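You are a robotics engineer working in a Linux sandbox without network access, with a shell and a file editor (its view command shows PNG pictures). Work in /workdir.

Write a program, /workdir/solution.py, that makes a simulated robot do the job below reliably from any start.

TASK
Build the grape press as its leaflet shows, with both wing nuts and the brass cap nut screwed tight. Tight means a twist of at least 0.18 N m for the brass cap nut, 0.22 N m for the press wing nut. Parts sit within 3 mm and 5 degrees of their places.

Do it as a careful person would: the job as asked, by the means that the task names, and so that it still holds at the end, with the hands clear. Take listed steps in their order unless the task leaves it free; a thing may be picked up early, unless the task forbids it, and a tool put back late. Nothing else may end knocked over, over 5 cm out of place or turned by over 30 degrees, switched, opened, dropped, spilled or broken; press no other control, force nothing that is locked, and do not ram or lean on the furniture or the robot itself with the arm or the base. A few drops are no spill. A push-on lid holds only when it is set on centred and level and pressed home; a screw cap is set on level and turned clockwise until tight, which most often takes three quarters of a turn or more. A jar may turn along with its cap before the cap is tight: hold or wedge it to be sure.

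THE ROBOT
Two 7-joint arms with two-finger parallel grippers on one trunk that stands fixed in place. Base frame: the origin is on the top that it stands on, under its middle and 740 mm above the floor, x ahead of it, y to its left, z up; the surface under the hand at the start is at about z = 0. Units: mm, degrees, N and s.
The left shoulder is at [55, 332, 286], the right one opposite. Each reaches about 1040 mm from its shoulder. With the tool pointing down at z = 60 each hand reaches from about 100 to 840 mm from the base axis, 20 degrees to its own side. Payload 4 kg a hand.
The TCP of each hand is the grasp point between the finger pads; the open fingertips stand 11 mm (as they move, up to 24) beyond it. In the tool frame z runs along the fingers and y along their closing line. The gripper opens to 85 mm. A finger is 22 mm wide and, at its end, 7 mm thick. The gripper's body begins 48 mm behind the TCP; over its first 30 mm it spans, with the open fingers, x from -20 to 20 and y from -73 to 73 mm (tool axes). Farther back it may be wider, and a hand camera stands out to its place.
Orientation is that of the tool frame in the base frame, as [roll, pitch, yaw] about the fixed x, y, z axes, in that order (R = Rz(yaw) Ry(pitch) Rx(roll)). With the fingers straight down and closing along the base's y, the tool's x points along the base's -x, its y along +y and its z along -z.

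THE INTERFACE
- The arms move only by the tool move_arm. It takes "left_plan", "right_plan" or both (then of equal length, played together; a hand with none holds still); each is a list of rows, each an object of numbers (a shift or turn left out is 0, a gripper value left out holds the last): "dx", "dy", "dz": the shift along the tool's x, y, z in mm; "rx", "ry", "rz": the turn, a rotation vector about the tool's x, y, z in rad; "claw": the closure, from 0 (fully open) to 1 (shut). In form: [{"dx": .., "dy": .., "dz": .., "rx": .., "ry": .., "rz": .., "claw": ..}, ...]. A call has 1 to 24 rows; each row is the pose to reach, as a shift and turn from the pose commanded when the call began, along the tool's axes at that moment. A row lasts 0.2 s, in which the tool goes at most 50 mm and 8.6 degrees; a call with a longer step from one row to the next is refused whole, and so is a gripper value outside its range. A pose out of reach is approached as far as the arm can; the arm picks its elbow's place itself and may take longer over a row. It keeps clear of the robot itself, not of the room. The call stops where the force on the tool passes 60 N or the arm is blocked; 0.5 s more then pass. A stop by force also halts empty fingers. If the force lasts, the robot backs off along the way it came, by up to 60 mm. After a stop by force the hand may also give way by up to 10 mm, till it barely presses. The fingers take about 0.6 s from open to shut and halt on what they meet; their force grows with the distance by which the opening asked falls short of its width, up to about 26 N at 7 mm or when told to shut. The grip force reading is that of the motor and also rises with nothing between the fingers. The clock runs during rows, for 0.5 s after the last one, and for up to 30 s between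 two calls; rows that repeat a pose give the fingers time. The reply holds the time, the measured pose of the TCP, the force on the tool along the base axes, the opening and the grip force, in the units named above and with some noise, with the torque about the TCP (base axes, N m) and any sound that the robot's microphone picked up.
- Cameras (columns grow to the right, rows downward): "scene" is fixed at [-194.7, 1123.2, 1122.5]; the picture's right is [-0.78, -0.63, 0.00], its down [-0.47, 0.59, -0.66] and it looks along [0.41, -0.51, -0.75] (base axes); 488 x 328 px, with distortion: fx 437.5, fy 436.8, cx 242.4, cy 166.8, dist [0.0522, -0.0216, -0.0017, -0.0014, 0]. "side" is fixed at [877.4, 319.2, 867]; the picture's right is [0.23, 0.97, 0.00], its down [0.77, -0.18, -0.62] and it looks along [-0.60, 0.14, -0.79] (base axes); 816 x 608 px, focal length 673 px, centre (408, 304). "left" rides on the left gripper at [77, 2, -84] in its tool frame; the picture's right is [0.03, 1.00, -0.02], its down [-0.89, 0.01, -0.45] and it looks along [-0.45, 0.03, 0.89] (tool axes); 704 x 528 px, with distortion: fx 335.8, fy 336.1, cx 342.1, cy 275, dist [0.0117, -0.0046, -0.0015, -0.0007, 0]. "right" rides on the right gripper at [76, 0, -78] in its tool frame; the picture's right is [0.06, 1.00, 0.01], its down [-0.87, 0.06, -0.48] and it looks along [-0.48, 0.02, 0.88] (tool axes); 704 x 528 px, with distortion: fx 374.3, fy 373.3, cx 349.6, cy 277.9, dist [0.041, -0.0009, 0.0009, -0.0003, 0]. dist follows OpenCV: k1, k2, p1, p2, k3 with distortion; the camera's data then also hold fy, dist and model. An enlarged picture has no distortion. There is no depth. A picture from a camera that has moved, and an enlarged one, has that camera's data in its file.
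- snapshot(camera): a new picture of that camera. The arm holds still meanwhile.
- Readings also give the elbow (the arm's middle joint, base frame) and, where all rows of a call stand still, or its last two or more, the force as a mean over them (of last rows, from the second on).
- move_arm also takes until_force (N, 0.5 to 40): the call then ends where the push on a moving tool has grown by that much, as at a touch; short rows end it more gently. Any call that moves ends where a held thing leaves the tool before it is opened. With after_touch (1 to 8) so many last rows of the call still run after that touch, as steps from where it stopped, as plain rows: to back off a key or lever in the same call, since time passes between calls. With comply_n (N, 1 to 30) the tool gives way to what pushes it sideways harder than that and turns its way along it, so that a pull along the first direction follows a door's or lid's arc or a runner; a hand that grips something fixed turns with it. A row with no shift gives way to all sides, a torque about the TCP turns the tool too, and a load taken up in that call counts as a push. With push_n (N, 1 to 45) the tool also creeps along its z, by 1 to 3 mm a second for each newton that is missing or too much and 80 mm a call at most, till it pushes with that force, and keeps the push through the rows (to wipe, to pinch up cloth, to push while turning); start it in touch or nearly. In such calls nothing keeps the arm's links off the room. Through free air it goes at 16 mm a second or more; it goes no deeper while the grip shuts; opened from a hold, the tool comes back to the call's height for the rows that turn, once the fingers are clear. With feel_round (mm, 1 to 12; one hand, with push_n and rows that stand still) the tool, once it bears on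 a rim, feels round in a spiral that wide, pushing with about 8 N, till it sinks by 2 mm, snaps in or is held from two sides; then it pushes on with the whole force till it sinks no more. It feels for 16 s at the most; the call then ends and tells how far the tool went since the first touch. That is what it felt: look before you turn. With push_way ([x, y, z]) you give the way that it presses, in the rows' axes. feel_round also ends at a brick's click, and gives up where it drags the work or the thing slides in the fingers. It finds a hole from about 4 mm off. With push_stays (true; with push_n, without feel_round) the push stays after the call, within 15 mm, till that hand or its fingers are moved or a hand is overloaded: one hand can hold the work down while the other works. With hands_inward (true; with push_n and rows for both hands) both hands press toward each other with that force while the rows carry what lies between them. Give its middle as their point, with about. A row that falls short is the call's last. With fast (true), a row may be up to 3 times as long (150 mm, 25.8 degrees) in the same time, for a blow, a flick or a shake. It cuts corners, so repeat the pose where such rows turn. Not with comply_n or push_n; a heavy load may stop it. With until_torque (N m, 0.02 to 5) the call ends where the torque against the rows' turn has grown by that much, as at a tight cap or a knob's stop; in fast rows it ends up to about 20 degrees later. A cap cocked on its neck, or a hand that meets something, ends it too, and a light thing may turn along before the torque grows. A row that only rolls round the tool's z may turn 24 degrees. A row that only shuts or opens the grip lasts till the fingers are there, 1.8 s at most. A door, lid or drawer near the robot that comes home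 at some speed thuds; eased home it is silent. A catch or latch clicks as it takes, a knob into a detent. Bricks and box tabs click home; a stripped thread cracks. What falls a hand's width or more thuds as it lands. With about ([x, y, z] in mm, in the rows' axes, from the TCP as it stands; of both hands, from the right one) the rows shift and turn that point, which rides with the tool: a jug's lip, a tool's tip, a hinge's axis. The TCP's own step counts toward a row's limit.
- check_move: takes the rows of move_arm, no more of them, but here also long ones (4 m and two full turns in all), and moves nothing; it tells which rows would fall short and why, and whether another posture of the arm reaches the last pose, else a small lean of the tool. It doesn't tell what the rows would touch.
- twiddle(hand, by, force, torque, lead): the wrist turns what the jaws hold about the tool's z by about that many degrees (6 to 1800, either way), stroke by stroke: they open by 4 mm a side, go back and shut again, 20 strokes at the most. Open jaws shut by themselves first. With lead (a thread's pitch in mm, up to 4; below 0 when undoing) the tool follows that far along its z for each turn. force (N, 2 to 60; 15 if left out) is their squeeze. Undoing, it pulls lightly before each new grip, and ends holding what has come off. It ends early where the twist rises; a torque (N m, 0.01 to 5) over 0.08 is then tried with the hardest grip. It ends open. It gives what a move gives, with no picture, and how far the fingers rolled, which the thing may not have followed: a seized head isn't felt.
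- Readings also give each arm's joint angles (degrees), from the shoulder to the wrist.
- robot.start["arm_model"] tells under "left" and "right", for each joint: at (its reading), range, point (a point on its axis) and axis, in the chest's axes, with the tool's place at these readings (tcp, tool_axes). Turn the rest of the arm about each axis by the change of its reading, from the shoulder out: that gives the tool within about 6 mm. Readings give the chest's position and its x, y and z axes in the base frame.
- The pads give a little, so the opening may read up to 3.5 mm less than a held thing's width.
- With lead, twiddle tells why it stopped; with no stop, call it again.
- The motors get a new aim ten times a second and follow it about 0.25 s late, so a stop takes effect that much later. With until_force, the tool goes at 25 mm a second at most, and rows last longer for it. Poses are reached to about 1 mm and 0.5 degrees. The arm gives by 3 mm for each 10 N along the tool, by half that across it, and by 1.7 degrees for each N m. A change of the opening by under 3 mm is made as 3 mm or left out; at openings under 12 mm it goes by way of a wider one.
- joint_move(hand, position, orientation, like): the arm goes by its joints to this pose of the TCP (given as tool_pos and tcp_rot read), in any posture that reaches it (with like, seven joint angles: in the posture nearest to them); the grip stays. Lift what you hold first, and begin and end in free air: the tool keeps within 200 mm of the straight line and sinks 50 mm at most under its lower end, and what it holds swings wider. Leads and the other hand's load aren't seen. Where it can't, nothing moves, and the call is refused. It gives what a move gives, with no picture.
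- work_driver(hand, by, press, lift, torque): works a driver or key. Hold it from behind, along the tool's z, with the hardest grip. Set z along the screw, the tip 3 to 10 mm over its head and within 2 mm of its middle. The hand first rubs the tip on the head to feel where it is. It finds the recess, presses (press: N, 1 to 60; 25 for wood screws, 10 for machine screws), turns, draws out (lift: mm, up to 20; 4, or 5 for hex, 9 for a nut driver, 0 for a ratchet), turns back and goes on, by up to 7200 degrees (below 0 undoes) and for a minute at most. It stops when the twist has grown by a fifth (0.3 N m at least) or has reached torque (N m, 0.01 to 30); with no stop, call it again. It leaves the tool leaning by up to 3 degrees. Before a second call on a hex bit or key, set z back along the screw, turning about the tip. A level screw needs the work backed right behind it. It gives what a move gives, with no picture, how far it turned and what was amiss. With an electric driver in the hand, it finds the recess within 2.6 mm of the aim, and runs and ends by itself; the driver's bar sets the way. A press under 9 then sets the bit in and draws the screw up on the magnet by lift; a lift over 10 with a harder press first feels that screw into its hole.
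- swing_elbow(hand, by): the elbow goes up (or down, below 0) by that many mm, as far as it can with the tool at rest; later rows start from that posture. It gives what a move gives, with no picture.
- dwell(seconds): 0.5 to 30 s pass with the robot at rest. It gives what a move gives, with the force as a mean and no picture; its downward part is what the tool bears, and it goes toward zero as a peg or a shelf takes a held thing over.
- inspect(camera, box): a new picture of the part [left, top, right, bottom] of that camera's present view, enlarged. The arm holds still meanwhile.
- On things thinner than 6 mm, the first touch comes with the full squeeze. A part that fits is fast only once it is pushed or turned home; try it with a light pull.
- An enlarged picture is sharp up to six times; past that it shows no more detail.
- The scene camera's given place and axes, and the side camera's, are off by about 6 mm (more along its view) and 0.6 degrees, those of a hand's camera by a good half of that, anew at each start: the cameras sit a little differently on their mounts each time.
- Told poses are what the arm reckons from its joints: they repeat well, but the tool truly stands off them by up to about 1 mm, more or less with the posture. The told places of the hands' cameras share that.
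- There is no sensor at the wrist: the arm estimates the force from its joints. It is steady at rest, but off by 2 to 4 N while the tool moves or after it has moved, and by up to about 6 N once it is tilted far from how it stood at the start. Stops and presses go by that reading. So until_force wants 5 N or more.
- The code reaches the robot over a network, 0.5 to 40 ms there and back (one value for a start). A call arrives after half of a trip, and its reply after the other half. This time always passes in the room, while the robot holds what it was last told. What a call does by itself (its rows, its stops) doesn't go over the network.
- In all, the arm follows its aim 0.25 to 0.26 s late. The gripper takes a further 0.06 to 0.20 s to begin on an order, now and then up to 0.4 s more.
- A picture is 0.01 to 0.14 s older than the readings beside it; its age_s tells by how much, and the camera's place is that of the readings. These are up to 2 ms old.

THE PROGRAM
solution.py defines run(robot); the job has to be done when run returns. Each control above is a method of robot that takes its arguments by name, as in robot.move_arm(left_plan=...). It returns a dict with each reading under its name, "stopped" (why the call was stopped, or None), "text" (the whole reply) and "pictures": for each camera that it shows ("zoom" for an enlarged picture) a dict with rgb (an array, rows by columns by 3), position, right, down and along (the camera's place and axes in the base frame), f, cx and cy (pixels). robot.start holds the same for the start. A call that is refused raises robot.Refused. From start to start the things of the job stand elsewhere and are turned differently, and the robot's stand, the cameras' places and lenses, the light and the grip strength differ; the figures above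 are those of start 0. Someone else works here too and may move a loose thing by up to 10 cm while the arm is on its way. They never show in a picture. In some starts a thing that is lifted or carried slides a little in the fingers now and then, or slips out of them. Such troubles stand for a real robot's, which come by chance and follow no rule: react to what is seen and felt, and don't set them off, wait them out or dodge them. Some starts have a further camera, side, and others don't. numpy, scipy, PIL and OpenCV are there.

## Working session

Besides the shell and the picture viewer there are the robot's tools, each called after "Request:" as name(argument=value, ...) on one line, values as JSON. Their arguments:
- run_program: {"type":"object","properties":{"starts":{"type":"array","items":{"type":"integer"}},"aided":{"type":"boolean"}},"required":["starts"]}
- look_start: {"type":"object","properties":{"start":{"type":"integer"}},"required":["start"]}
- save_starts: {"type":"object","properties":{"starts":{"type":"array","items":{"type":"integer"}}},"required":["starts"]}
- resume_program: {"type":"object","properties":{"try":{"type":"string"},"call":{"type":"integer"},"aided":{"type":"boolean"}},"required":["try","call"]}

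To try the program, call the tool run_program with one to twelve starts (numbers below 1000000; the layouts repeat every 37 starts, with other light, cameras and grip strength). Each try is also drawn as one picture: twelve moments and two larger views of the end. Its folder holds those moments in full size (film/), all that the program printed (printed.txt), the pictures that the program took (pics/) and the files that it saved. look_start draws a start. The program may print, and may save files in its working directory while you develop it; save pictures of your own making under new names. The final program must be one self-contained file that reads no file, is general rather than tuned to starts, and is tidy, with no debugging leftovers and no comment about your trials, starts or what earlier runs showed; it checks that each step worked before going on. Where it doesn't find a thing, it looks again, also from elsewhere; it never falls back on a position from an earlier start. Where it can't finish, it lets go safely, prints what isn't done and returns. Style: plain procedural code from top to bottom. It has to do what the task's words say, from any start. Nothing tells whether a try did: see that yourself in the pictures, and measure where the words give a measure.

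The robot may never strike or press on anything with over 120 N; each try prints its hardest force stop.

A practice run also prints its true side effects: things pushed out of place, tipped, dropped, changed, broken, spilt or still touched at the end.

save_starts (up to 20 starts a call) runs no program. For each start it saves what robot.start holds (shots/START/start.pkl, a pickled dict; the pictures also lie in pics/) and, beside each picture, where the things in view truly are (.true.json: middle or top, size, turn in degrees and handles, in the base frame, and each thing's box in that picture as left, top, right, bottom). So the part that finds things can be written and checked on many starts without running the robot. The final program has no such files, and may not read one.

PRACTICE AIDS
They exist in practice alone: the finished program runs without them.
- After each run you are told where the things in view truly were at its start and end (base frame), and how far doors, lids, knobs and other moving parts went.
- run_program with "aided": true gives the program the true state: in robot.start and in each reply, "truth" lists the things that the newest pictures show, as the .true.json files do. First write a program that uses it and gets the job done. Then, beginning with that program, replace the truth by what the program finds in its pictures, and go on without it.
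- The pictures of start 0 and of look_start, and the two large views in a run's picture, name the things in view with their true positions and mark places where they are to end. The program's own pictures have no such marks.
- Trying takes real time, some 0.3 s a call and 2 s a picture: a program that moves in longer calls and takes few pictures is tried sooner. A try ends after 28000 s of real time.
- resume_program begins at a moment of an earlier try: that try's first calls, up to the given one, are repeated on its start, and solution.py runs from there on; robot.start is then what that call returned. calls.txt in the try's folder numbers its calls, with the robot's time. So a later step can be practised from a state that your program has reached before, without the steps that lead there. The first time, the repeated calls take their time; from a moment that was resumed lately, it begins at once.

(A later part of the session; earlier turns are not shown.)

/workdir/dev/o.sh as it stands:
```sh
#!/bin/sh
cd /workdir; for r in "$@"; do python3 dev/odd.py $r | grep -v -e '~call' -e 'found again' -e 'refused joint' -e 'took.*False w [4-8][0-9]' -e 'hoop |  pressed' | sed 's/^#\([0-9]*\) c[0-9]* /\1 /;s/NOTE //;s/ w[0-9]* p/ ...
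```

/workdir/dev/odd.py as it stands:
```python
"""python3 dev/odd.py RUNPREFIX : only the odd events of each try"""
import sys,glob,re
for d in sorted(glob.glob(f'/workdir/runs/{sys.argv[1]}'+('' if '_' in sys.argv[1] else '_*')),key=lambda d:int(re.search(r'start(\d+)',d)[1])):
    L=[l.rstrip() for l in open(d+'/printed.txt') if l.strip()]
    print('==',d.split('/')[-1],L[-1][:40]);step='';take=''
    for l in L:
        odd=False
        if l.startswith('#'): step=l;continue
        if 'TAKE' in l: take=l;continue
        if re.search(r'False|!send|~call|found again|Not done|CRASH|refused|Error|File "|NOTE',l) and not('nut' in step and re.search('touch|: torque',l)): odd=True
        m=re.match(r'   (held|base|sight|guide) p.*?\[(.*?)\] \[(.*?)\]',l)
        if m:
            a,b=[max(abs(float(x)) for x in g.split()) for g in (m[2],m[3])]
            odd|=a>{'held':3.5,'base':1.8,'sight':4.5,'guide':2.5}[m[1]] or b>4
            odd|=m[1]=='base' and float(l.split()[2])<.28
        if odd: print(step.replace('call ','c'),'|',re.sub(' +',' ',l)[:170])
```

Request:
run_program(starts=[159,160,161,162,163,164,165,166,167,168,169,170])

```text
start 159: the program ran to its end; ended at 2539 s after 791 calls; force stops 0; side effects: none; picture: runs/070_start159/film.png
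truly, at the start (base frame, mm): grape press base middle [392.0, 326.0, 89.0], turned -96.0 degrees; strainer disc middle [493.0, 75.0, 9.0], turned 157.0 degrees; oak stave middle [681.0, 656.0, 54.0], turned 3.0 degrees; oak stave middle [682.0, 616.0, 54.0], turned -179.0 degrees; oak stave middle [683.0, 576.0, 54.0], turned 2.0 degrees; oak stave middle [685.0, 537.0, 54.0], turned 179.0 degrees; oak stave middle [686.0, 497.0, 54.0], turned 2.0 degrees; oak stave middle [619.0, 654.0, 54.0], turned 2.0 degrees; oak stave middle [620.0, 614.0, 54.0], turned 2.0 degrees; oak stave middle [621.0, 575.0, 54.0], turned 3.0 degrees; oak stave middle [622.0, 535.0, 54.0], turned 2.0 degrees; oak stave middle [623.0, 496.0, 54.0], turned 2.0 degrees; basket hoop middle [333.0, 54.0, 13.0], turned 161.0 degrees; press crossbar middle [358.0, 606.0, 45.0], turned 145.0 degrees; spindle handle middle [546.0, 308.0, 4.0], turned 43.0 degrees; thick washer middle [190.0, 257.0, 1.0], turned -156.0 degrees
truly, at the end (base frame, mm): grape press base middle [392.0, 326.0, 89.0], turned -96.0 degrees; strainer disc middle [403.0, 325.0, 37.0], turned 170.0 degrees; oak stave middle [681.0, 655.0, 54.0], turned 3.0 degrees; oak stave middle [349.0, 314.0, 73.0], turned 101.0 degrees; oak stave middle [352.0, 347.0, 73.0], turned 66.0 degrees; oak stave middle [366.0, 285.0, 73.0], turned 138.0 degrees; oak stave middle [408.0, 379.0, 73.0], turned -6.0 degrees; oak stave middle [375.0, 372.0, 73.0], turned 30.0 degrees; oak stave middle [429.0, 277.0, 73.0], turned -151.0 degrees; oak stave middle [621.0, 574.0, 54.0], turned 3.0 degrees; oak stave middle [439.0, 365.0, 73.0], turned -41.0 degrees; oak stave middle [396.0, 271.0, 73.0], turned -6.0 degrees; basket hoop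 middle [333.0, 54.0, 13.0], turned 161.0 degrees; press crossbar middle [358.0, 606.0, 45.0], turned 145.0 degrees; spindle handle middle [546.0, 308.0, 4.0], turned 43.0 degrees; thick washer middle [190.0, 257.0, 1.0], turned -156.0 degrees

start 160: the program ran to its end; ended at 1600 s after 767 calls; force stops 0; side effects: none; picture: runs/070_start160/film.png
truly, at the start (base frame, mm): grape press base middle [402.0, 314.0, 85.0], turned -117.0 degrees; strainer disc middle [287.0, 71.0, 6.0], turned -108.0 degrees; oak stave middle [701.0, 600.0, 51.0], turned -26.0 degrees; oak stave middle [685.0, 564.0, 51.0], turned -23.0 degrees; oak stave middle [670.0, 529.0, 51.0], turned -23.0 degrees; oak stave middle [655.0, 493.0, 51.0], turned -23.0 degrees; oak stave middle [640.0, 457.0, 51.0], turned -23.0 degrees; oak stave middle [645.0, 624.0, 51.0], turned -23.0 degrees; oak stave middle [629.0, 588.0, 51.0], turned 156.0 degrees; oak stave middle [614.0, 553.0, 51.0], turned -23.0 degrees; oak stave middle [599.0, 517.0, 51.0], turned -23.0 degrees; oak stave middle [567.0, 470.0, 51.0], turned -23.0 degrees; basket hoop middle [459.0, 109.0, 10.0], turned -91.0 degrees; press crossbar middle [405.0, 552.0, 42.0], turned -161.0 degrees; spindle handle middle [560.0, 273.0, 2.0], turned 95.0 degrees; thick washer middle [118.0, 149.0, -1.0], turned -176.0 degrees
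truly, at the end (base frame, mm): grape press base middle [402.0, 314.0, 85.0], turned -117.0 degrees; strainer disc middle [411.0, 310.0, 34.0], turned -75.0 degrees; oak stave middle [373.0, 347.0, 69.0], turned -135.0 degrees; oak stave middle [387.0, 262.0, 69.0], turned -27.0 degrees; oak stave middle [435.0, 357.0, 69.0], turned -27.0 degrees; oak stave middle [420.0, 257.0, 69.0], turned 9.0 degrees; oak stave middle [449.0, 272.0, 69.0], turned 45.0 degrees; oak stave middle [364.0, 286.0, 69.0], turned -63.0 degrees; oak stave middle [459.0, 334.0, 69.0], turned -63.0 degrees; oak stave middle [402.0, 362.0, 69.0], turned -171.0 degrees; oak stave middle [464.0, 301.0, 69.0], turned 81.0 degrees; oak stave middle [358.0, 317.0, 69.0], turned 82.0 degrees; basket hoop middle [412.0, 310.0, 119.0], turned 63.0 degrees; press crossbar middle [411.0, 309.0, 148.0], turned -117.0 degrees; spindle handle middle [411.0, 309.0, 181.0], turned -117.0 degrees; thick washer middle [453.0, 394.0, 162.0], turned 109.0 degrees

start 161: the program ran to its end; ended at 1780 s after 845 calls; force stops 0; side effects: none; picture: runs/070_start161/film.png
truly, at the start (base frame, mm): grape press base middle [382.0, 442.0, 97.0], turned -87.0 degrees; strainer disc middle [220.0, 246.0, 12.0], turned -17.0 degrees; oak stave middle [245.0, 703.0, 60.0], turned 82.0 degrees; oak stave middle [287.0, 697.0, 60.0], turned 82.0 degrees; oak stave middle [328.0, 691.0, 60.0], turned 82.0 degrees; oak stave middle [370.0, 685.0, 60.0], turned 82.0 degrees; oak stave middle [411.0, 679.0, 60.0], turned 82.0 degrees; oak stave middle [236.0, 638.0, 60.0], turned 82.0 degrees; oak stave middle [277.0, 632.0, 60.0], turned 82.0 degrees; oak stave middle [319.0, 626.0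, 60.0], turned 82.0 degrees; oak stave middle [360.0, 620.0, 60.0], turned 82.0 degrees; oak stave middle [402.0, 614.0, 60.0], turned 82.0 degrees; basket hoop middle [497.0, 238.0, 16.0], turned 78.0 degrees; press crossbar middle [652.0, 668.0, 50.0], turned 70.0 degrees; spindle handle middle [524.0, 418.0, 7.0], turned 70.0 degrees; thick washer middle [337.0, 98.0, 4.0], turned 42.0 degrees
truly, at the end (base frame, mm): grape press base middle [383.0, 442.0, 97.0], turned -87.0 degrees; strainer disc middle [394.0, 442.0, 42.0], turned 5.0 degrees; oak stave middle [390.0, 500.0, 80.0], turned -177.0 degrees; oak stave middle [337.0, 457.0, 80.0], turned -105.0 degrees; oak stave middle [362.0, 394.0, 80.0], turned 147.0 degrees; oak stave middle [449.0, 428.0, 80.0], turned 75.0 degrees; oak stave middle [397.0, 386.0, 80.0], turned 3.0 degrees; oak stave middle [339.0, 422.0, 80.0], turned -69.0 degrees; oak stave middle [430.0, 398.0, 80.0], turned 39.0 degrees; oak stave middle [356.0, 487.0, 80.0], turned 39.0 degrees; oak stave middle [424.0, 491.0, 80.0], turned -33.0 degrees; oak stave middle [447.0, 463.0, 80.0], turned -69.0 degrees; basket hoop middle [394.0, 443.0, 133.0], turned -86.0 degrees; press crossbar middle [394.0, 443.0, 165.0], turned -87.0 degrees; spindle handle middle [394.0, 443.0, 200.0], turned -87.0 degrees; thick washer middle [399.0, 341.0, 179.0], turned 65.0 degrees

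start 162: the program ran to its end; ended at 1520 s after 751 calls; force stops 0; side effects: none; picture: runs/070_start162/film.png
truly, at the start (base frame, mm): grape press base middle [368.0, 127.0, 92.0], turned -126.0 degrees; strainer disc middle [303.0, -92.0, 7.0], turned 68.0 degrees; oak stave middle [659.0, 464.0, 54.0], turned 7.0 degrees; oak stave middle [664.0, 423.0, 54.0], turned 7.0 degrees; oak stave middle [669.0, 381.0, 54.0], turned 7.0 degrees; oak stave middle [671.0, 358.0, 54.0], turned -174.0 degrees; oak stave middle [679.0, 299.0, 54.0], turned 7.0 degrees; oak stave middle [594.0, 456.0, 54.0], turned 7.0 degrees; oak stave middle [599.0, 415.0, 54.0], turned 7.0 degrees; oak stave middle [604.0, 373.0, 54.0], turned 7.0 degrees; oak stave middle [609.0, 332.0, 54.0], turned 7.0 degrees; oak stave middle [614.0, 291.0, 54.0], turned 7.0 degrees; basket hoop middle [149.0, 138.0, 11.0], turned 5.0 degrees; press crossbar middle [431.0, 351.0, 45.0], turned -33.0 degrees; spindle handle middle [578.0, 129.0, 2.0], turned 78.0 degrees; thick washer middle [139.0, -93.0, -1.0], turned 7.0 degrees
truly, at the end (base frame, mm): grape press base middle [368.0, 127.0, 92.0], turned -126.0 degrees; strainer disc middle [377.0, 121.0, 36.0], turned 52.0 degrees; oak stave middle [376.0, 179.0, 74.0], turned 0.0 degrees; oak stave middle [343.0, 168.0, 74.0], turned -144.0 degrees; oak stave middle [410.0, 168.0, 74.0], turned 144.0 degrees; oak stave middle [376.0, 63.0, 74.0], turned 180.0 degrees; oak stave middle [343.0, 74.0, 74.0], turned -36.0 degrees; oak stave middle [431.0, 139.0, 74.0], turned -72.0 degrees; oak stave middle [322.0, 103.0, 74.0], turned -72.0 degrees; oak stave middle [431.0, 104.0, 74.0], turned 72.0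 degrees; oak stave middle [410.0, 74.0, 74.0], turned -144.0 degrees; oak stave middle [322.0, 138.0, 74.0], turned -108.0 degrees; basket hoop middle [377.0, 121.0, 127.0], turned -126.0 degrees; press crossbar middle [376.0, 120.0, 159.0], turned 54.0 degrees; spindle handle middle [376.0, 120.0, 194.0], turned 54.0 degrees; thick washer middle [436.0, 203.0, 173.0], turned -89.0 degrees

start 163: the program ran to its end; ended at 1816 s after 864 calls; force stops 0; side effects: none; picture: runs/070_start163/film.png
truly, at the start (base frame, mm): grape press base middle [336.0, 370.0, 90.0], turned -11.0 degrees; strainer disc middle [162.0, 186.0, 5.0], turned 85.0 degrees; oak stave middle [328.0, 583.0, 53.0], turned 76.0 degrees; oak stave middle [387.0, 570.0, 53.0], turned 75.0 degrees; oak stave middle [426.0, 562.0, 53.0], turned 77.0 degrees; oak stave middle [448.0, 552.0, 53.0], turned 76.0 degrees; oak stave middle [489.0, 542.0, 53.0], turned 76.0 degrees; oak stave middle [312.0, 520.0, 53.0], turned 76.0 degrees; oak stave middle [335.0, 515.0, 53.0], turned 78.0 degrees; oak stave middle [392.0, 499.0, 53.0], turned 76.0 degrees; oak stave middle [433.0, 489.0, 53.0], turned 76.0 degrees; oak stave middle [473.0, 479.0, 53.0], turned 76.0 degrees; basket hoop middle [415.0, 100.0, 10.0], turned 83.0 degrees; press crossbar middle [608.0, 507.0, 43.0], turned -111.0 degrees; spindle handle middle [508.0, 208.0, 0.0], turned 160.0 degrees; thick washer middle [145.0, 27.0, -3.0], turned -56.0 degrees
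truly, at the end (base frame, mm): grape press base middle [336.0, 370.0, 90.0], turned -11.0 degrees; strainer disc middle [338.0, 381.0, 35.0], turned -57.0 degrees; oak stave middle [310.0, 331.0, 72.0], turned 151.0 degrees; oak stave middle [366.0, 430.0, 72.0], turned -29.0 degrees; oak stave middle [395.0, 369.0, 72.0], turned 79.0 degrees; oak stave middle [377.0, 338.0, 72.0], turned 43.0 degrees; oak stave middle [286.0, 357.0, 72.0], turned 115.0 degrees; oak stave middle [282.0, 392.0, 72.0], turned 79.0 degrees; oak stave middle [344.0, 324.0, 72.0], turned 7.0 degrees; oak stave middle [299.0, 422.0, 72.0], turned 43.0 degrees; oak stave middle [390.0, 405.0, 72.0], turned 115.0 degrees; oak stave middle [331.0, 437.0, 72.0], turned 7.0 degrees; basket hoop middle [338.0, 381.0, 125.0], turned 169.0 degrees; press crossbar middle [338.0, 381.0, 157.0], turned 169.0 degrees; spindle handle middle [339.0, 381.0, 192.0], turned 169.0 degrees; thick washer middle [240.0, 400.0, 171.0], turned 22.0 degrees

start 164: the program ran to its end; ended at 1718 s after 813 calls; force stops 0; side effects: none; picture: runs/070_start164/film.png
truly, at the start (base frame, mm): grape press base middle [380.0, 8.0, 86.0], turned -91.0 degrees; strainer disc middle [124.0, 25.0, 3.0], turned 66.0 degrees; oak stave middle [458.0, 425.0, 50.0], turned 40.0 degrees; oak stave middle [484.0, 394.0, 50.0], turned 40.0 degrees; oak stave middle [511.0, 363.0, 50.0], turned -141.0 degrees; oak stave middle [537.0, 332.0, 50.0], turned 40.0 degrees; oak stave middle [563.0, 301.0, 50.0], turned 40.0 degrees; oak stave middle [409.0, 383.0, 50.0], turned 40.0 degrees; oak stave middle [436.0, 352.0, 50.0], turned 40.0 degrees; oak stave middle [462.0, 321.0, 50.0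], turned 40.0 degrees; oak stave middle [488.0, 290.0, 50.0], turned 40.0 degrees; oak stave middle [515.0, 259.0, 50.0], turned 40.0 degrees; basket hoop middle [487.0, -192.0, 8.0], turned -70.0 degrees; press crossbar middle [214.0, 212.0, 41.0], turned 23.0 degrees; spindle handle middle [546.0, 8.0, -1.0], turned 88.0 degrees; thick washer middle [357.0, -277.0, -4.0], turned -108.0 degrees
truly, at the end (base frame, mm): grape press base middle [380.0, 8.0, 86.0], turned -91.0 degrees; strainer disc middle [390.0, 8.0, 32.0], turned -135.0 degrees; oak stave middle [443.0, 24.0, 69.0], turned -73.0 degrees; oak stave middle [424.0, 52.0, 69.0], turned -36.0 degrees; oak stave middle [443.0, -10.0, 69.0], turned -109.0 degrees; oak stave middle [336.0, -9.0, 69.0], turned 107.0 degrees; oak stave middle [358.0, 53.0, 69.0], turned -146.0 degrees; oak stave middle [422.0, -38.0, 69.0], turned 35.0 degrees; oak stave middle [356.0, -37.0, 69.0], turned 143.0 degrees; oak stave middle [337.0, 25.0, 69.0], turned -109.0 degrees; oak stave middle [389.0, -48.0, 69.0], turned -1.0 degrees; oak stave middle [391.0, 63.0, 69.0], turned 179.0 degrees; basket hoop middle [390.0, 6.0, 121.0], turned 89.0 degrees; press crossbar middle [391.0, 8.0, 152.0], turned 89.0 degrees; spindle handle middle [391.0, 8.0, 186.0], turned 89.0 degrees; thick washer middle [392.0, 106.0, 166.0], turned 171.0 degrees

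start 165: the program ran to its end; ended at 1656 s after 803 calls; force stops 0; side effects: none; picture: runs/070_start165/film.png
truly, at the start (base frame, mm): grape press base middle [294.0, -93.0, 84.0], turned -90.0 degrees; strainer disc middle [-2.0, -141.0, 2.0], turned 116.0 degrees; oak stave middle [525.0, 197.0, 48.0], turned -52.0 degrees; oak stave middle [494.0, 172.0, 48.0], turned -52.0 degrees; oak stave middle [462.0, 147.0, 48.0], turned -52.0 degrees; oak stave middle [431.0, 122.0, 48.0], turned -52.0 degrees; oak stave middle [399.0, 97.0, 48.0], turned 131.0 degrees; oak stave middle [486.0, 247.0, 48.0], turned -55.0 degrees; oak stave middle [455.0, 222.0, 48.0], turned -52.0 degrees; oak stave middle [423.0, 197.0, 48.0], turned -52.0 degrees; oak stave middle [391.0, 172.0, 48.0], turned -52.0 degrees; oak stave middle [360.0, 147.0, 48.0], turned -52.0 degrees; basket hoop middle [396.0, -340.0, 6.0], turned 177.0 degrees; press crossbar middle [154.0, 172.0, 39.0], turned -149.0 degrees; spindle handle middle [485.0, -137.0, -3.0], turned 104.0 degrees; thick washer middle [212.0, -334.0, -6.0], turned -157.0 degrees
truly, at the end (base frame, mm): grape press base middle [295.0, -94.0, 84.0], turned -89.0 degrees; strainer disc middle [306.0, -94.0, 31.0], turned -124.0 degrees; oak stave middle [305.0, -149.0, 67.0], turned 1.0 degrees; oak stave middle [252.0, -111.0, 67.0], turned -72.0 degrees; oak stave middle [252.0, -77.0, 67.0], turned 72.0 degrees; oak stave middle [273.0, -139.0, 67.0], turned -36.0 degrees; oak stave middle [272.0, -50.0, 67.0], turned 37.0 degrees; oak stave middle [304.0, -39.0, 67.0], turned -179.0 degrees; oak stave middle [338.0, -138.0, 67.0], turned 37.0 degrees; oak stave middle [336.0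, -49.0, 67.0], turned -35.0 degrees; oak stave middle [357.0, -76.0, 67.0], turned -72.0 degrees; oak stave middle [358.0, -110.0, 67.0], turned 73.0 degrees; basket hoop middle [305.0, -94.0, 118.0], turned 90.0 degrees; press crossbar middle [304.0, -93.0, 149.0], turned 91.0 degrees; spindle handle middle [304.0, -93.0, 183.0], turned 91.0 degrees; thick washer middle [305.0, -191.0, 163.0], turned -118.0 degrees

start 166: the program ran to its end; ended at 1743 s after 836 calls; force stops 0; side effects: none; picture: runs/070_start166/film.png
truly, at the start (base frame, mm): grape press base middle [231.0, -60.0, 94.0], turned 172.0 degrees; strainer disc middle [288.0, -215.0, 10.0], turned -106.0 degrees; oak stave middle [100.0, 192.0, 57.0], turned 108.0 degrees; oak stave middle [139.0, 205.0, 57.0], turned 108.0 degrees; oak stave middle [179.0, 217.0, 57.0], turned 108.0 degrees; oak stave middle [218.0, 230.0, 57.0], turned 108.0 degrees; oak stave middle [275.0, 246.0, 57.0], turned 106.0 degrees; oak stave middle [120.0, 130.0, 57.0], turned 108.0 degrees; oak stave middle [159.0, 143.0, 57.0], turned -72.0 degrees; oak stave middle [198.0, 155.0, 57.0], turned 111.0 degrees; oak stave middle [238.0, 168.0, 57.0], turned 105.0 degrees; oak stave middle [277.0, 180.0, 57.0], turned -71.0 degrees; basket hoop middle [465.0, -314.0, 14.0], turned -125.0 degrees; press crossbar middle [258.0, 343.0, 48.0], turned 172.0 degrees; spindle handle middle [426.0, -36.0, 5.0], turned -112.0 degrees; thick washer middle [457.0, -123.0, 2.0], turned -31.0 degrees
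truly, at the end (base frame, mm): grape press base middle [230.0, -60.0, 94.0], turned 173.0 degrees; strainer disc middle [230.0, -71.0, 39.0], turned 176.0 degrees; oak stave middle [173.0, -63.0, 76.0], turned -97.0 degrees; oak stave middle [188.0, -32.0, 76.0], turned -133.0 degrees; oak stave middle [280.0, -43.0, 77.0], turned -60.0 degrees; oak stave middle [219.0, -15.0, 76.0], turned 11.0 degrees; oak stave middle [254.0, -19.0, 76.0], turned -25.0 degrees; oak stave middle [286.0, -78.0, 76.0], turned -98.0 degrees; oak stave middle [240.0, -126.0, 76.0], turned -169.0 degrees; oak stave middle [271.0, -110.0, 76.0], turned 46.0 degrees; oak stave middle [180.0, -98.0, 76.0], turned -61.0 degrees; oak stave middle [205.0, -122.0, 76.0], turned -25.0 degrees; basket hoop middle [231.0, -70.0, 129.0], turned -7.0 degrees; press crossbar middle [229.0, -70.0, 160.0], turned 173.0 degrees; spindle handle middle [229.0, -70.0, 195.0], turned 172.0 degrees; thick washer middle [329.0, -83.0, 175.0], turned -8.0 degrees

start 167: the program ran to its end; ended at 2111 s after 933 calls; force stops 0; side effects: none; picture: runs/070_start167/film.png
truly, at the start (base frame, mm): grape press base middle [291.0, 84.0, 98.0], turned -102.0 degrees; strainer disc middle [366.0, -157.0, 10.0], turned -53.0 degrees; oak stave middle [646.0, 373.0, 59.0], turned -54.0 degrees; oak stave middle [611.0, 347.0, 59.0], turned -54.0 degrees; oak stave middle [576.0, 322.0, 59.0], turned -54.0 degrees; oak stave middle [541.0, 297.0, 59.0], turned -54.0 degrees; oak stave middle [505.0, 271.0, 59.0], turned -54.0 degrees; oak stave middle [607.0, 428.0, 59.0], turned -54.0 degrees; oak stave middle [571.0, 403.0, 59.0], turned -54.0 degrees; oak stave middle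 [536.0, 377.0, 59.0], turned -54.0 degrees; oak stave middle [501.0, 352.0, 59.0], turned -58.0 degrees; oak stave middle [465.0, 327.0, 59.0], turned -54.0 degrees; basket hoop middle [98.0, 144.0, 14.0], turned -79.0 degrees; press crossbar middle [267.0, 280.0, 50.0], turned 1.0 degrees; spindle handle middle [434.0, 90.0, 5.0], turned -109.0 degrees; thick washer middle [451.0, -253.0, 2.0], turned -97.0 degrees
truly, at the end (base frame, mm): grape press base middle [291.0, 84.0, 98.0], turned -102.0 degrees; strainer disc middle [302.0, 81.0, 41.0], turned 134.0 degrees; oak stave middle [354.0, 51.0, 80.0], turned -120.0 degrees; oak stave middle [347.0, 122.0, 80.0], turned -47.0 degrees; oak stave middle [362.0, 88.0, 80.0], turned -84.0 degrees; oak stave middle [277.0, 136.0, 80.0], turned -156.0 degrees; oak stave middle [314.0, 140.0, 80.0], turned -12.0 degrees; oak stave middle [326.0, 26.0, 80.0], turned 24.0 degrees; oak stave middle [242.0, 75.0, 80.0], turned 96.0 degrees; oak stave middle [257.0, 41.0, 80.0], turned -48.0 degrees; oak stave middle [289.0, 23.0, 80.0], turned -12.0 degrees; oak stave middle [250.0, 111.0, 80.0], turned -119.0 degrees; basket hoop middle [303.0, 82.0, 135.0], turned -102.0 degrees; press crossbar middle [302.0, 81.0, 169.0], turned 78.0 degrees; spindle handle middle [302.0, 82.0, 205.0], turned -102.0 degrees; thick washer middle [279.0, -22.0, 184.0], turned 132.0 degrees

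start 168: the program ran to its end; ended at 1604 s after 764 calls; force stops 0; side effects: none; picture: runs/070_start168/film.png
truly, at the start (base frame, mm): grape press base middle [347.0, 117.0, 82.0], turned -85.0 degrees; strainer disc middle [238.0, -86.0, 2.0], turned 173.0 degrees; oak stave middle [310.0, 348.0, 47.0], turned 108.0 degrees; oak stave middle [348.0, 360.0, 47.0], turned 108.0 degrees; oak stave middle [385.0, 373.0, 47.0], turned 108.0 degrees; oak stave middle [423.0, 385.0, 47.0], turned -72.0 degrees; oak stave middle [460.0, 397.0, 47.0], turned 108.0 degrees; oak stave middle [329.0, 289.0, 47.0], turned 108.0 degrees; oak stave middle [367.0, 301.0, 47.0], turned 108.0 degrees; oak stave middle [404.0, 314.0, 47.0], turned 105.0 degrees; oak stave middle [442.0, 326.0, 47.0], turned 108.0 degrees; oak stave middle [480.0, 338.0, 47.0], turned 108.0 degrees; basket hoop middle [431.0, -136.0, 6.0], turned -76.0 degrees; press crossbar middle [531.0, 239.0, 38.0], turned -117.0 degrees; spindle handle middle [495.0, 30.0, -3.0], turned 89.0 degrees; thick washer middle [72.0, 89.0, -5.0], turned 137.0 degrees
truly, at the end (base frame, mm): grape press base middle [347.0, 117.0, 82.0], turned -85.0 degrees; strainer disc middle [358.0, 117.0, 30.0], turned 20.0 degrees; oak stave middle [329.0, 71.0, 66.0], turned 149.0 degrees; oak stave middle [410.0, 105.0, 66.0], turned -103.0 degrees; oak stave middle [304.0, 129.0, 66.0], turned 77.0 degrees; oak stave middle [321.0, 158.0, 66.0], turned -139.0 degrees; oak stave middle [352.0, 172.0, 66.0], turned 5.0 degrees; oak stave middle [393.0, 76.0, 66.0], turned 41.0 degrees; oak stave middle [407.0, 139.0, 66.0], turned -67.0 degrees; oak stave middle [385.0, 164.0,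 66.0], turned 149.0 degrees; oak stave middle [307.0, 96.0, 66.0], turned 113.0 degrees; oak stave middle [361.0, 63.0, 66.0], turned -175.0 degrees; basket hoop middle [357.0, 118.0, 116.0], turned -85.0 degrees; press crossbar middle [357.0, 117.0, 146.0], turned -85.0 degrees; spindle handle middle [357.0, 117.0, 180.0], turned 95.0 degrees; thick washer middle [365.0, 23.0, 160.0], turned -139.0 degrees

start 169: the program ran to its end; ended at 1694 s after 807 calls; force stops 0; side effects: none; picture: runs/070_start169/film.png
truly, at the start (base frame, mm): grape press base middle [221.0, -53.0, 90.0], turned -86.0 degrees; strainer disc middle [329.0, -237.0, 4.0], turned 107.0 degrees; oak stave middle [180.0, 208.0, 53.0], turned 105.0 degrees; oak stave middle [222.0, 217.0, 53.0], turned -75.0 degrees; oak stave middle [263.0, 225.0, 53.0], turned 102.0 degrees; oak stave middle [304.0, 234.0, 53.0], turned 102.0 degrees; oak stave middle [346.0, 242.0, 53.0], turned 102.0 degrees; oak stave middle [194.0, 143.0, 53.0], turned 102.0 degrees; oak stave middle [235.0, 152.0, 53.0], turned 102.0 degrees; oak stave middle [276.0, 160.0, 53.0], turned 102.0 degrees; oak stave middle [318.0, 169.0, 53.0], turned 102.0 degrees; oak stave middle [359.0, 177.0, 53.0], turned 102.0 degrees; basket hoop middle [532.0, -241.0, 9.0], turned -68.0 degrees; press crossbar middle [459.0, 130.0, 43.0], turned -78.0 degrees; spindle handle middle [568.0, -58.0, -1.0], turned -75.0 degrees; thick washer middle [417.0, -392.0, -4.0], turned 52.0 degrees
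truly, at the end (base frame, mm): grape press base middle [221.0, -53.0, 90.0], turned -86.0 degrees; strainer disc middle [231.0, -54.0, 35.0], turned 132.0 degrees; oak stave middle [177.0, -75.0, 73.0], turned 112.0 degrees; oak stave middle [174.0, -38.0, 73.0], turned -104.0 degrees; oak stave middle [287.0, -66.0, 73.0], turned 76.0 degrees; oak stave middle [261.0, -3.0, 73.0], turned -32.0 degrees; oak stave middle [200.0, -102.0, 73.0], turned 148.0 degrees; oak stave middle [236.0, -111.0, 73.0], turned 5.0 degrees; oak stave middle [285.0, -30.0, 73.0], turned -68.0 degrees; oak stave middle [193.0, -8.0, 73.0], turned 41.0 degrees; oak stave middle [269.0, -97.0, 73.0], turned -139.0 degrees; oak stave middle [227.0, 6.0, 73.0], turned 4.0 degrees; basket hoop middle [231.0, -52.0, 127.0], turned 94.0 degrees; press crossbar middle [231.0, -52.0, 159.0], turned 94.0 degrees; spindle handle middle [231.0, -52.0, 194.0], turned 94.0 degrees; thick washer middle [239.0, -155.0, 173.0], turned -70.0 degrees

start 170: the program ran to its end; ended at 1925 s after 875 calls; force stops 0; side effects: none; picture: runs/070_start170/film.png
truly, at the start (base frame, mm): grape press base middle [284.0, -11.0, 91.0], turned -91.0 degrees; strainer disc middle [295.0, -253.0, 10.0], turned 141.0 degrees; oak stave middle [522.0, 334.0, 55.0], turned 35.0 degrees; oak stave middle [545.0, 302.0, 55.0], turned -146.0 degrees; oak stave middle [568.0, 269.0, 55.0], turned 35.0 degrees; oak stave middle [590.0, 237.0, 55.0], turned 35.0 degrees; oak stave middle [613.0, 204.0, 55.0], turned 35.0 degrees; oak stave middle [471.0, 299.0, 55.0], turned 35.0 degrees; oak stave middle [494.0, 266.0, 55.0], turned -148.0 degrees; oak stave middle [516.0, 234.0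, 55.0], turned 35.0 degrees; oak stave middle [539.0, 201.0, 55.0], turned 32.0 degrees; oak stave middle [561.0, 169.0, 55.0], turned 35.0 degrees; basket hoop middle [453.0, -216.0, 14.0], turned 180.0 degrees; press crossbar middle [314.0, 228.0, 46.0], turned -31.0 degrees; spindle handle middle [462.0, 36.0, 5.0], turned 96.0 degrees; thick washer middle [153.0, -181.0, 2.0], turned -89.0 degrees
truly, at the end (base frame, mm): grape press base middle [285.0, -11.0, 91.0], turned -91.0 degrees; strainer disc middle [296.0, -11.0, 38.0], turned 160.0 degrees; oak stave middle [243.0, 6.0, 74.0], turned -109.0 degrees; oak stave middle [346.0, -30.0, 74.0], turned -109.0 degrees; oak stave middle [326.0, -56.0, 74.0], turned 35.0 degrees; oak stave middle [347.0, 4.0, 74.0], turned -73.0 degrees; oak stave middle [327.0, 32.0, 74.0], turned 143.0 degrees; oak stave middle [262.0, -55.0, 74.0], turned -37.0 degrees; oak stave middle [243.0, -28.0, 74.0], turned 107.0 degrees; oak stave middle [263.0, 33.0, 74.0], turned 35.0 degrees; oak stave middle [295.0, 43.0, 74.0], turned 179.0 degrees; oak stave middle [294.0, -66.0, 74.0], turned -1.0 degrees; basket hoop middle [294.0, -11.0, 124.0], turned -91.0 degrees; press crossbar middle [295.0, -12.0, 155.0], turned 89.0 degrees; spindle handle middle [295.0, -11.0, 188.0], turned -91.0 degrees; thick washer middle [293.0, -108.0, 168.0], turned -151.0 degrees
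```

```bash
cd /workdir; grep -H "Not done\|CRASH" runs/070_*/printed.txt; dev/o.sh 070 | grep -v " tw t" | head -120
```

```text
runs/070_start159/printed.txt:Not done, as the stave is lost. Still to be fitted: crossbar, hoop, handle, wing nut, wing nut, washer, washer, cap nut, stave, stave
== 070_start159 [t2539 p282] END
0 strainer | left 8 row 7: the held thing left the tool (492.7 75.6 296.9 y9.9 l0.1)
1 stave | left 10 until_force row 10: touch (685.9 496.4 103.7 y91.2 l1.7)
4 stave | held p75 0.36 sh 0.85 [ 0.7 -0.1 -6.4] [-0. -0.6 0.1] w -0.3
9 stave | sight p101 False 0.28 sh 0.91 [-1.2 0.2 0. ] [0.3 0.8 0.3]
9 stave | [t618 p105] search [622. 574.] p102 0.33/0.9 [621 575 53] L0
9 stave | [t698 p112] search [622. 574.] p105 0.28/0.8 [720 391 2] L90 p109 0.22 [720 388 2] L90
9 stave | [t711 p116] search [442. 574.] p112 0.15/0.5 [426 789 11] L78
9 stave | [t866 p132] search [622. 394.] p116 0.31 [699 394 37] L29 p120 0.36 [700 393 38] L32 p123 0.24 [720 388 2] L90 p126 0.28 [674 278 44] L34 p1
9 stave | [t933 p139] search [622. 754.] p132 0.31/0.6 [622 570 47] L0 p136 0.34/0.9 [620 574 53] L179
9 stave | [t954 p143] search [802. 574.] p139 0.22/0.5 [864 761 46] L15
9 stave | [t999 p147] search [442. 394.] p143 0.18/0.6 [501 232 44] L38
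9 stave | [t1055 p151] search [442. 754.] p147 0.17/0.7 [531 863 90] L89
9 stave | [t1106 p155] search [802. 394.] p151 0.18 [721 391 3] L90
9 stave | [t1203 p162] search [802. 754.] p155 0.27/0.6 [667 877 26] L101 p159 0.04 [666 874 4] L90
9 stave | [t1222 p166] search [262. 574.] p162 0.11/0.5 [426 731 11] L90
9 stave | [t1315 p173] search [622. 214.] p166 0.27 [678 308 38] L28 p170 0.37 [680 305 39] L32
9 stave | [t1348 p177] search [622. 934.] p173 0.15/0.9 [482 984 54] L91
9 stave | [t1398 p181] search [982. 574.] p177 0.15/0.7 [896 748 2] L90
9 stave | [t1501 p188] search [262. 394.] p181 0.25/0.9 [112 337 13] L90 p185 0.17 [109 338 10] L90
9 stave | [t1566 p195] search [262. 754.] p188 0.25/0.5 [ 61 654 81] L70 p192 0.06 [ 56 655 2] L90
9 stave | [t1631 p202] search [442. 214.] p195 0.26/0.6 [636 120 43] L37 p199 0.31 [638 121 44] L33
9 stave | [t1657 p206] search [442. 934.] p202 0.23/0.7 [447 787 2] L90
9 stave | [t1749 p213] search [802. 214.] p206 0.30/0.9 [678 305 37] L29 p210 0.37 [680 306 40] L32
9 stave | [t1821 p220] search [802. 934.] p213 0.35/0.6 [801 716 4] L90 p217 0.17 [800 714 1] L90
9 stave | [t1846 p224] search [982. 394.] p220 0.16/0.7 [966 562 32] L68
9 stave | [t1895 p228] search [982. 754.] p224 0.16/0.7 [800 715 3] L90
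9 stave | [t2035 p241] search [262. 214.] p228 0.29/0.8 [102 329 2] L90 p232 0.21 [103 329 1] L90 p235 0.14 [ 69 294 2] L90 p238 0.15 [116 327 11] L90
9 stave | [t2058 p245] search [262. 934.] p241 0.25 [272 825 0] L90
9 stave | [t2130 p249] search [982. 214.] p245 0.18 [902 316 42] L15
9 stave | [t2181 p253] search [982. 934.] p249 0.14/0.9 [835 767 41] L45
9 stave | [t2284 p260] search [ 82. 574.] p253 0.30/0.5 [101 380 45] L0 p257 0.14 [102 379 45] L0
9 stave | [t2440 p276] search [622. 34.] p260 0.39/0.5 [403 -92 18] L90 p264 0.26 [404 -89 11] L90 p267 0.29 [ 478 -103 46] L80 p270 0.33 [538 -91 26]
9 stave | [t2472 p280] search [ 622. 1114.] p276 0.11/0.8 [ 583 1231 102] L18
9 stave | Not done, as the stave is lost. Still to be fitted: crossbar, hoop, handle, wing nut, wing nut, washer, washer, cap nut, stave, stave
== 070_start160 [t1600 p176] END
18 cap nut | guide p166 0.41 sh 1.00 [-3.1 -0.6 1.6] [ 0. 0.1 -0. ]
18 cap nut | guide p168 0.43 sh 1.00 [-2.7 -0.5 2.2] [ 0. -0.1 0. ]
== 070_start161 [t1780 p197] END
17 handle | [t1203 p165] DRAG cost 67 tilt 10 [525. 417. 8.] [559. 323. 8.]
17 handle | [t1240 p168] search [525. 417.] p165 0.56 [560 324 8] L0
18 cap nut | guide p174 0.33 sh 1.00 [-2.8 1.7 1.8] [ 0.1 0.1 -0. ]
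18 cap nut | guide p176 0.41 sh 1.00 [-2.3 1.5 2.7] [-0. -0. 0.]
18 cap nut | took t1366.1 False w 13.6 0.2 [-2.5, -0.1, 0.3]
18 cap nut | sight p179 False 0.06 sh 1.00 [-6.2 7.1 0. ] [0. 0. 0.]
18 cap nut | [t1388 p183] search [520. 242.] p180 0.02 [513 244 6] L0
18 cap nut | [t1468 p190] search [520. 242.] p183 0.64 [516 297 6] L0 p187 0.81 [516 297 7] L0
== 070_start162 [t1520 p176] END
15 wing nut | base p123 0.70 sh 0.83 [ 1.9 -0.3 0.1] [-0. 0. 0.]
== 070_start163 [t1816 p208] END
11 hoop | guide p110 0.02 sh 0.80 [ 1.2 -2.8 0.1] [-0. -0. 0.]
11 hoop | took t638.5 False w 14.3 0.1 [0.7, -0.8, -2.1]
11 hoop | sight p111 False 0.01 sh 1.00 [ 6. -9.3 0. ] [ -0. 0. -16.5]
11 hoop | [t666 p115] search [416. 99.] p112 0.01 [416 103 5] L0
11 hoop | [t725 p122] search [416. 99.] p115 0.74/0.9 [390 8 4] L0 p119 0.80 [390 8 4] L0
== 070_start164 [t1718 p183] END
5 stave | held p66 0.71 sh 0.93 [-3.9 0.2 0.3] [ 0.3 2.1 -0.2] w -0.1
== 070_start165 [t1656 p184] END
17 handle | held p175 0.46 sh 0.97 [-0.2 -0.1 -4. ] [0. 0.1 0. ] w 0.7
== 070_start166 [t1743 p196] END
16 wing nut | base p163 0.51 sh 0.79 [ 0. -2.4 0.1] [ 0. -0. 0.]
18 cap nut | guide p186 0.36 sh 1.00 [ 3.1 -1.7 1.6] [-0.1 -0.1 0. ]
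18 cap nut | guide p188 0.38 sh 1.00 [ 3.1 -1.7 1.6] [-0. -0.1 0. ]
== 070_start167 [t2111 p216] END
5 stave | left 10 until_force row 10: touch (242.6 76.7 134.1 y96.5 l0.1)
7 stave | held p80 0.45 sh 0.94 [-1.5 0.9 -8.2] [ 0.1 -1. -0.8] w 0.1
10 stave | left 18 row 11: the held thing left the tool (459.3 151.9 359.1 y13.4 l0.4)
10 stave | [t609 p99] search [458. 152.] p96 0.13/0.9 [639 385 59] L18
10 stave | [t681 p106] search [458. 152.] p99 0.61/0.9 [568 183 3] L90 p103 0.61 [568 184 4] L90
10 stave | [t681 p106] DRAG cost 77 tilt -20 [568. 184. 4.] [470. 201. 4.]
10 stave | [t748 p109] search [619. 191.] p106 0.63 [470 202 4] L90
12 crossbar | held p129 0.45 sh 0.72 [-0.5 0.3 -3.8] [-0. 1.1 0.3] w 0.1
15 wing nut | held p147 0.61 sh 0.94 [-0.2 0.5 -0.1] [-0.2 0.6 -7.5] w -0.3
18 cap nut | left 10 row 3: the held thing left the tool (58.0 -231.8 161.6 y111.1 l18.9)
18 cap nut | sight p195 False 0.04 sh 1.00 [ 1.1 -12.9 0. ] [ 0. -0. -0.]
18 cap nut | [t1560 p199] search [ 46. -234.] p196 0.02 [ 47 -236 5] L0
18 cap nut | [t1675 p206] search [ 46. -234.] p199 0.51 [ 20 -244 4] L0 p203 0.65 [ 20 -244 4] L0
18 cap nut | left 10 row 4 (row 4: the arm would meet the other arm; short by 18.0 mm and 2.0 degrees) (56.8 -244.7 185.7 y108.6 l16.7) [ 62 44 -56 88
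18 cap nut | guide p208 0.33 sh 1.00 [-1.1 -3.2 1.7] [-0.2 0. 0. ]
== 070_start168 [t1604 p176] END
== 070_start169 [t1694 p190] END
17 handle | took t1239.5 False w 13.9 0.1 [-0.3, 0.7, -0.4]
17 handle | sight p166 False 0.01 sh 1.00 [-3.5 3.8 0. ] [-0. 0. -7.7]
17 handle | [t1264 p170] search [568. -59.] p167 0.01 [567 -59 0] L0
17 handle | [t1332 p177] search [568. -59.] p170 0.48 [512 2 1] L0 p174 0.57 [513 2 -1] L0
== 070_start170 [t1925 p213] END
6 stave | held p76 0.63 sh 0.75 [-1.1 0.1 -5.5] [-0. -0.4 -0.5] w -0.2
11 hoop | left 8 row 6: the held thing left the tool (453.9 -156.8 258.3 y-0.5 l0.4)
11 hoop | sight p104 False 0.02 sh 1.00 [ 8.8 -9.9 -0. ] [ -0.3 0.1 -83.9]
11 hoop | [t663 p108] search [ 453. -215.] p105 0.02 [ 452 -216 9] L0
11 hoop | [t724 p115] search [ 453. -215.] p108 0.70/0.9 [ 474 -117 14] L6 p112 0.67 [ 475 -116 13] L0
11 hoop | sight p115 False 0.29 sh 0.98 [-0.2 -1.1 0.5] [ 0. -0.1 2. ]
11 hoop | [t751 p119] search [ 475. -116.] p116 0.66 [ 475 -116 13] L0
11 hoop | held p122 0.65 sh 0.62 [ 0.4 -0.6 -3.2] [-1. -4.3 -0. ] w 0.1
12 crossbar | took t831.8 False w 14.2 0.0 [0.3, 2.9, 0.1]
12 crossbar | sight p127 False 0.05 sh 1.00 [-0.3 13.8 -0.1] [ 0. 0. -0.7]
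12 crossbar | [t878 p131] search [314. 228.] p128 0.03 [320 221 41] L0
12 crossbar | [t954 p138] search [314. 228.] p131 0.62 [259 251 43] L0 p135 0.67 [258 251 43] L0
12 crossbar | right 4 row 4: the held thing left the tool (258.3 251.1 102.8 y-31.2 l0.2)
15 wing nut | sight p159 True 0.71 sh 1.00 [ -3. -11.9 -0.4] [-0. -0. 5.7]
15 wing nut | base p162 0.68 sh 0.81 [0.7 2.2 0. ] [-0. -0. 0.]
16 wing nut | base p182 0.70 sh 0.83 [ 0.7 -3. -0. ] [ 0. -0. 0.]
17 handle | base p202 0.84 sh 0.26 [-0.8 2.1 0.1] [0. 0. 0.9]
```

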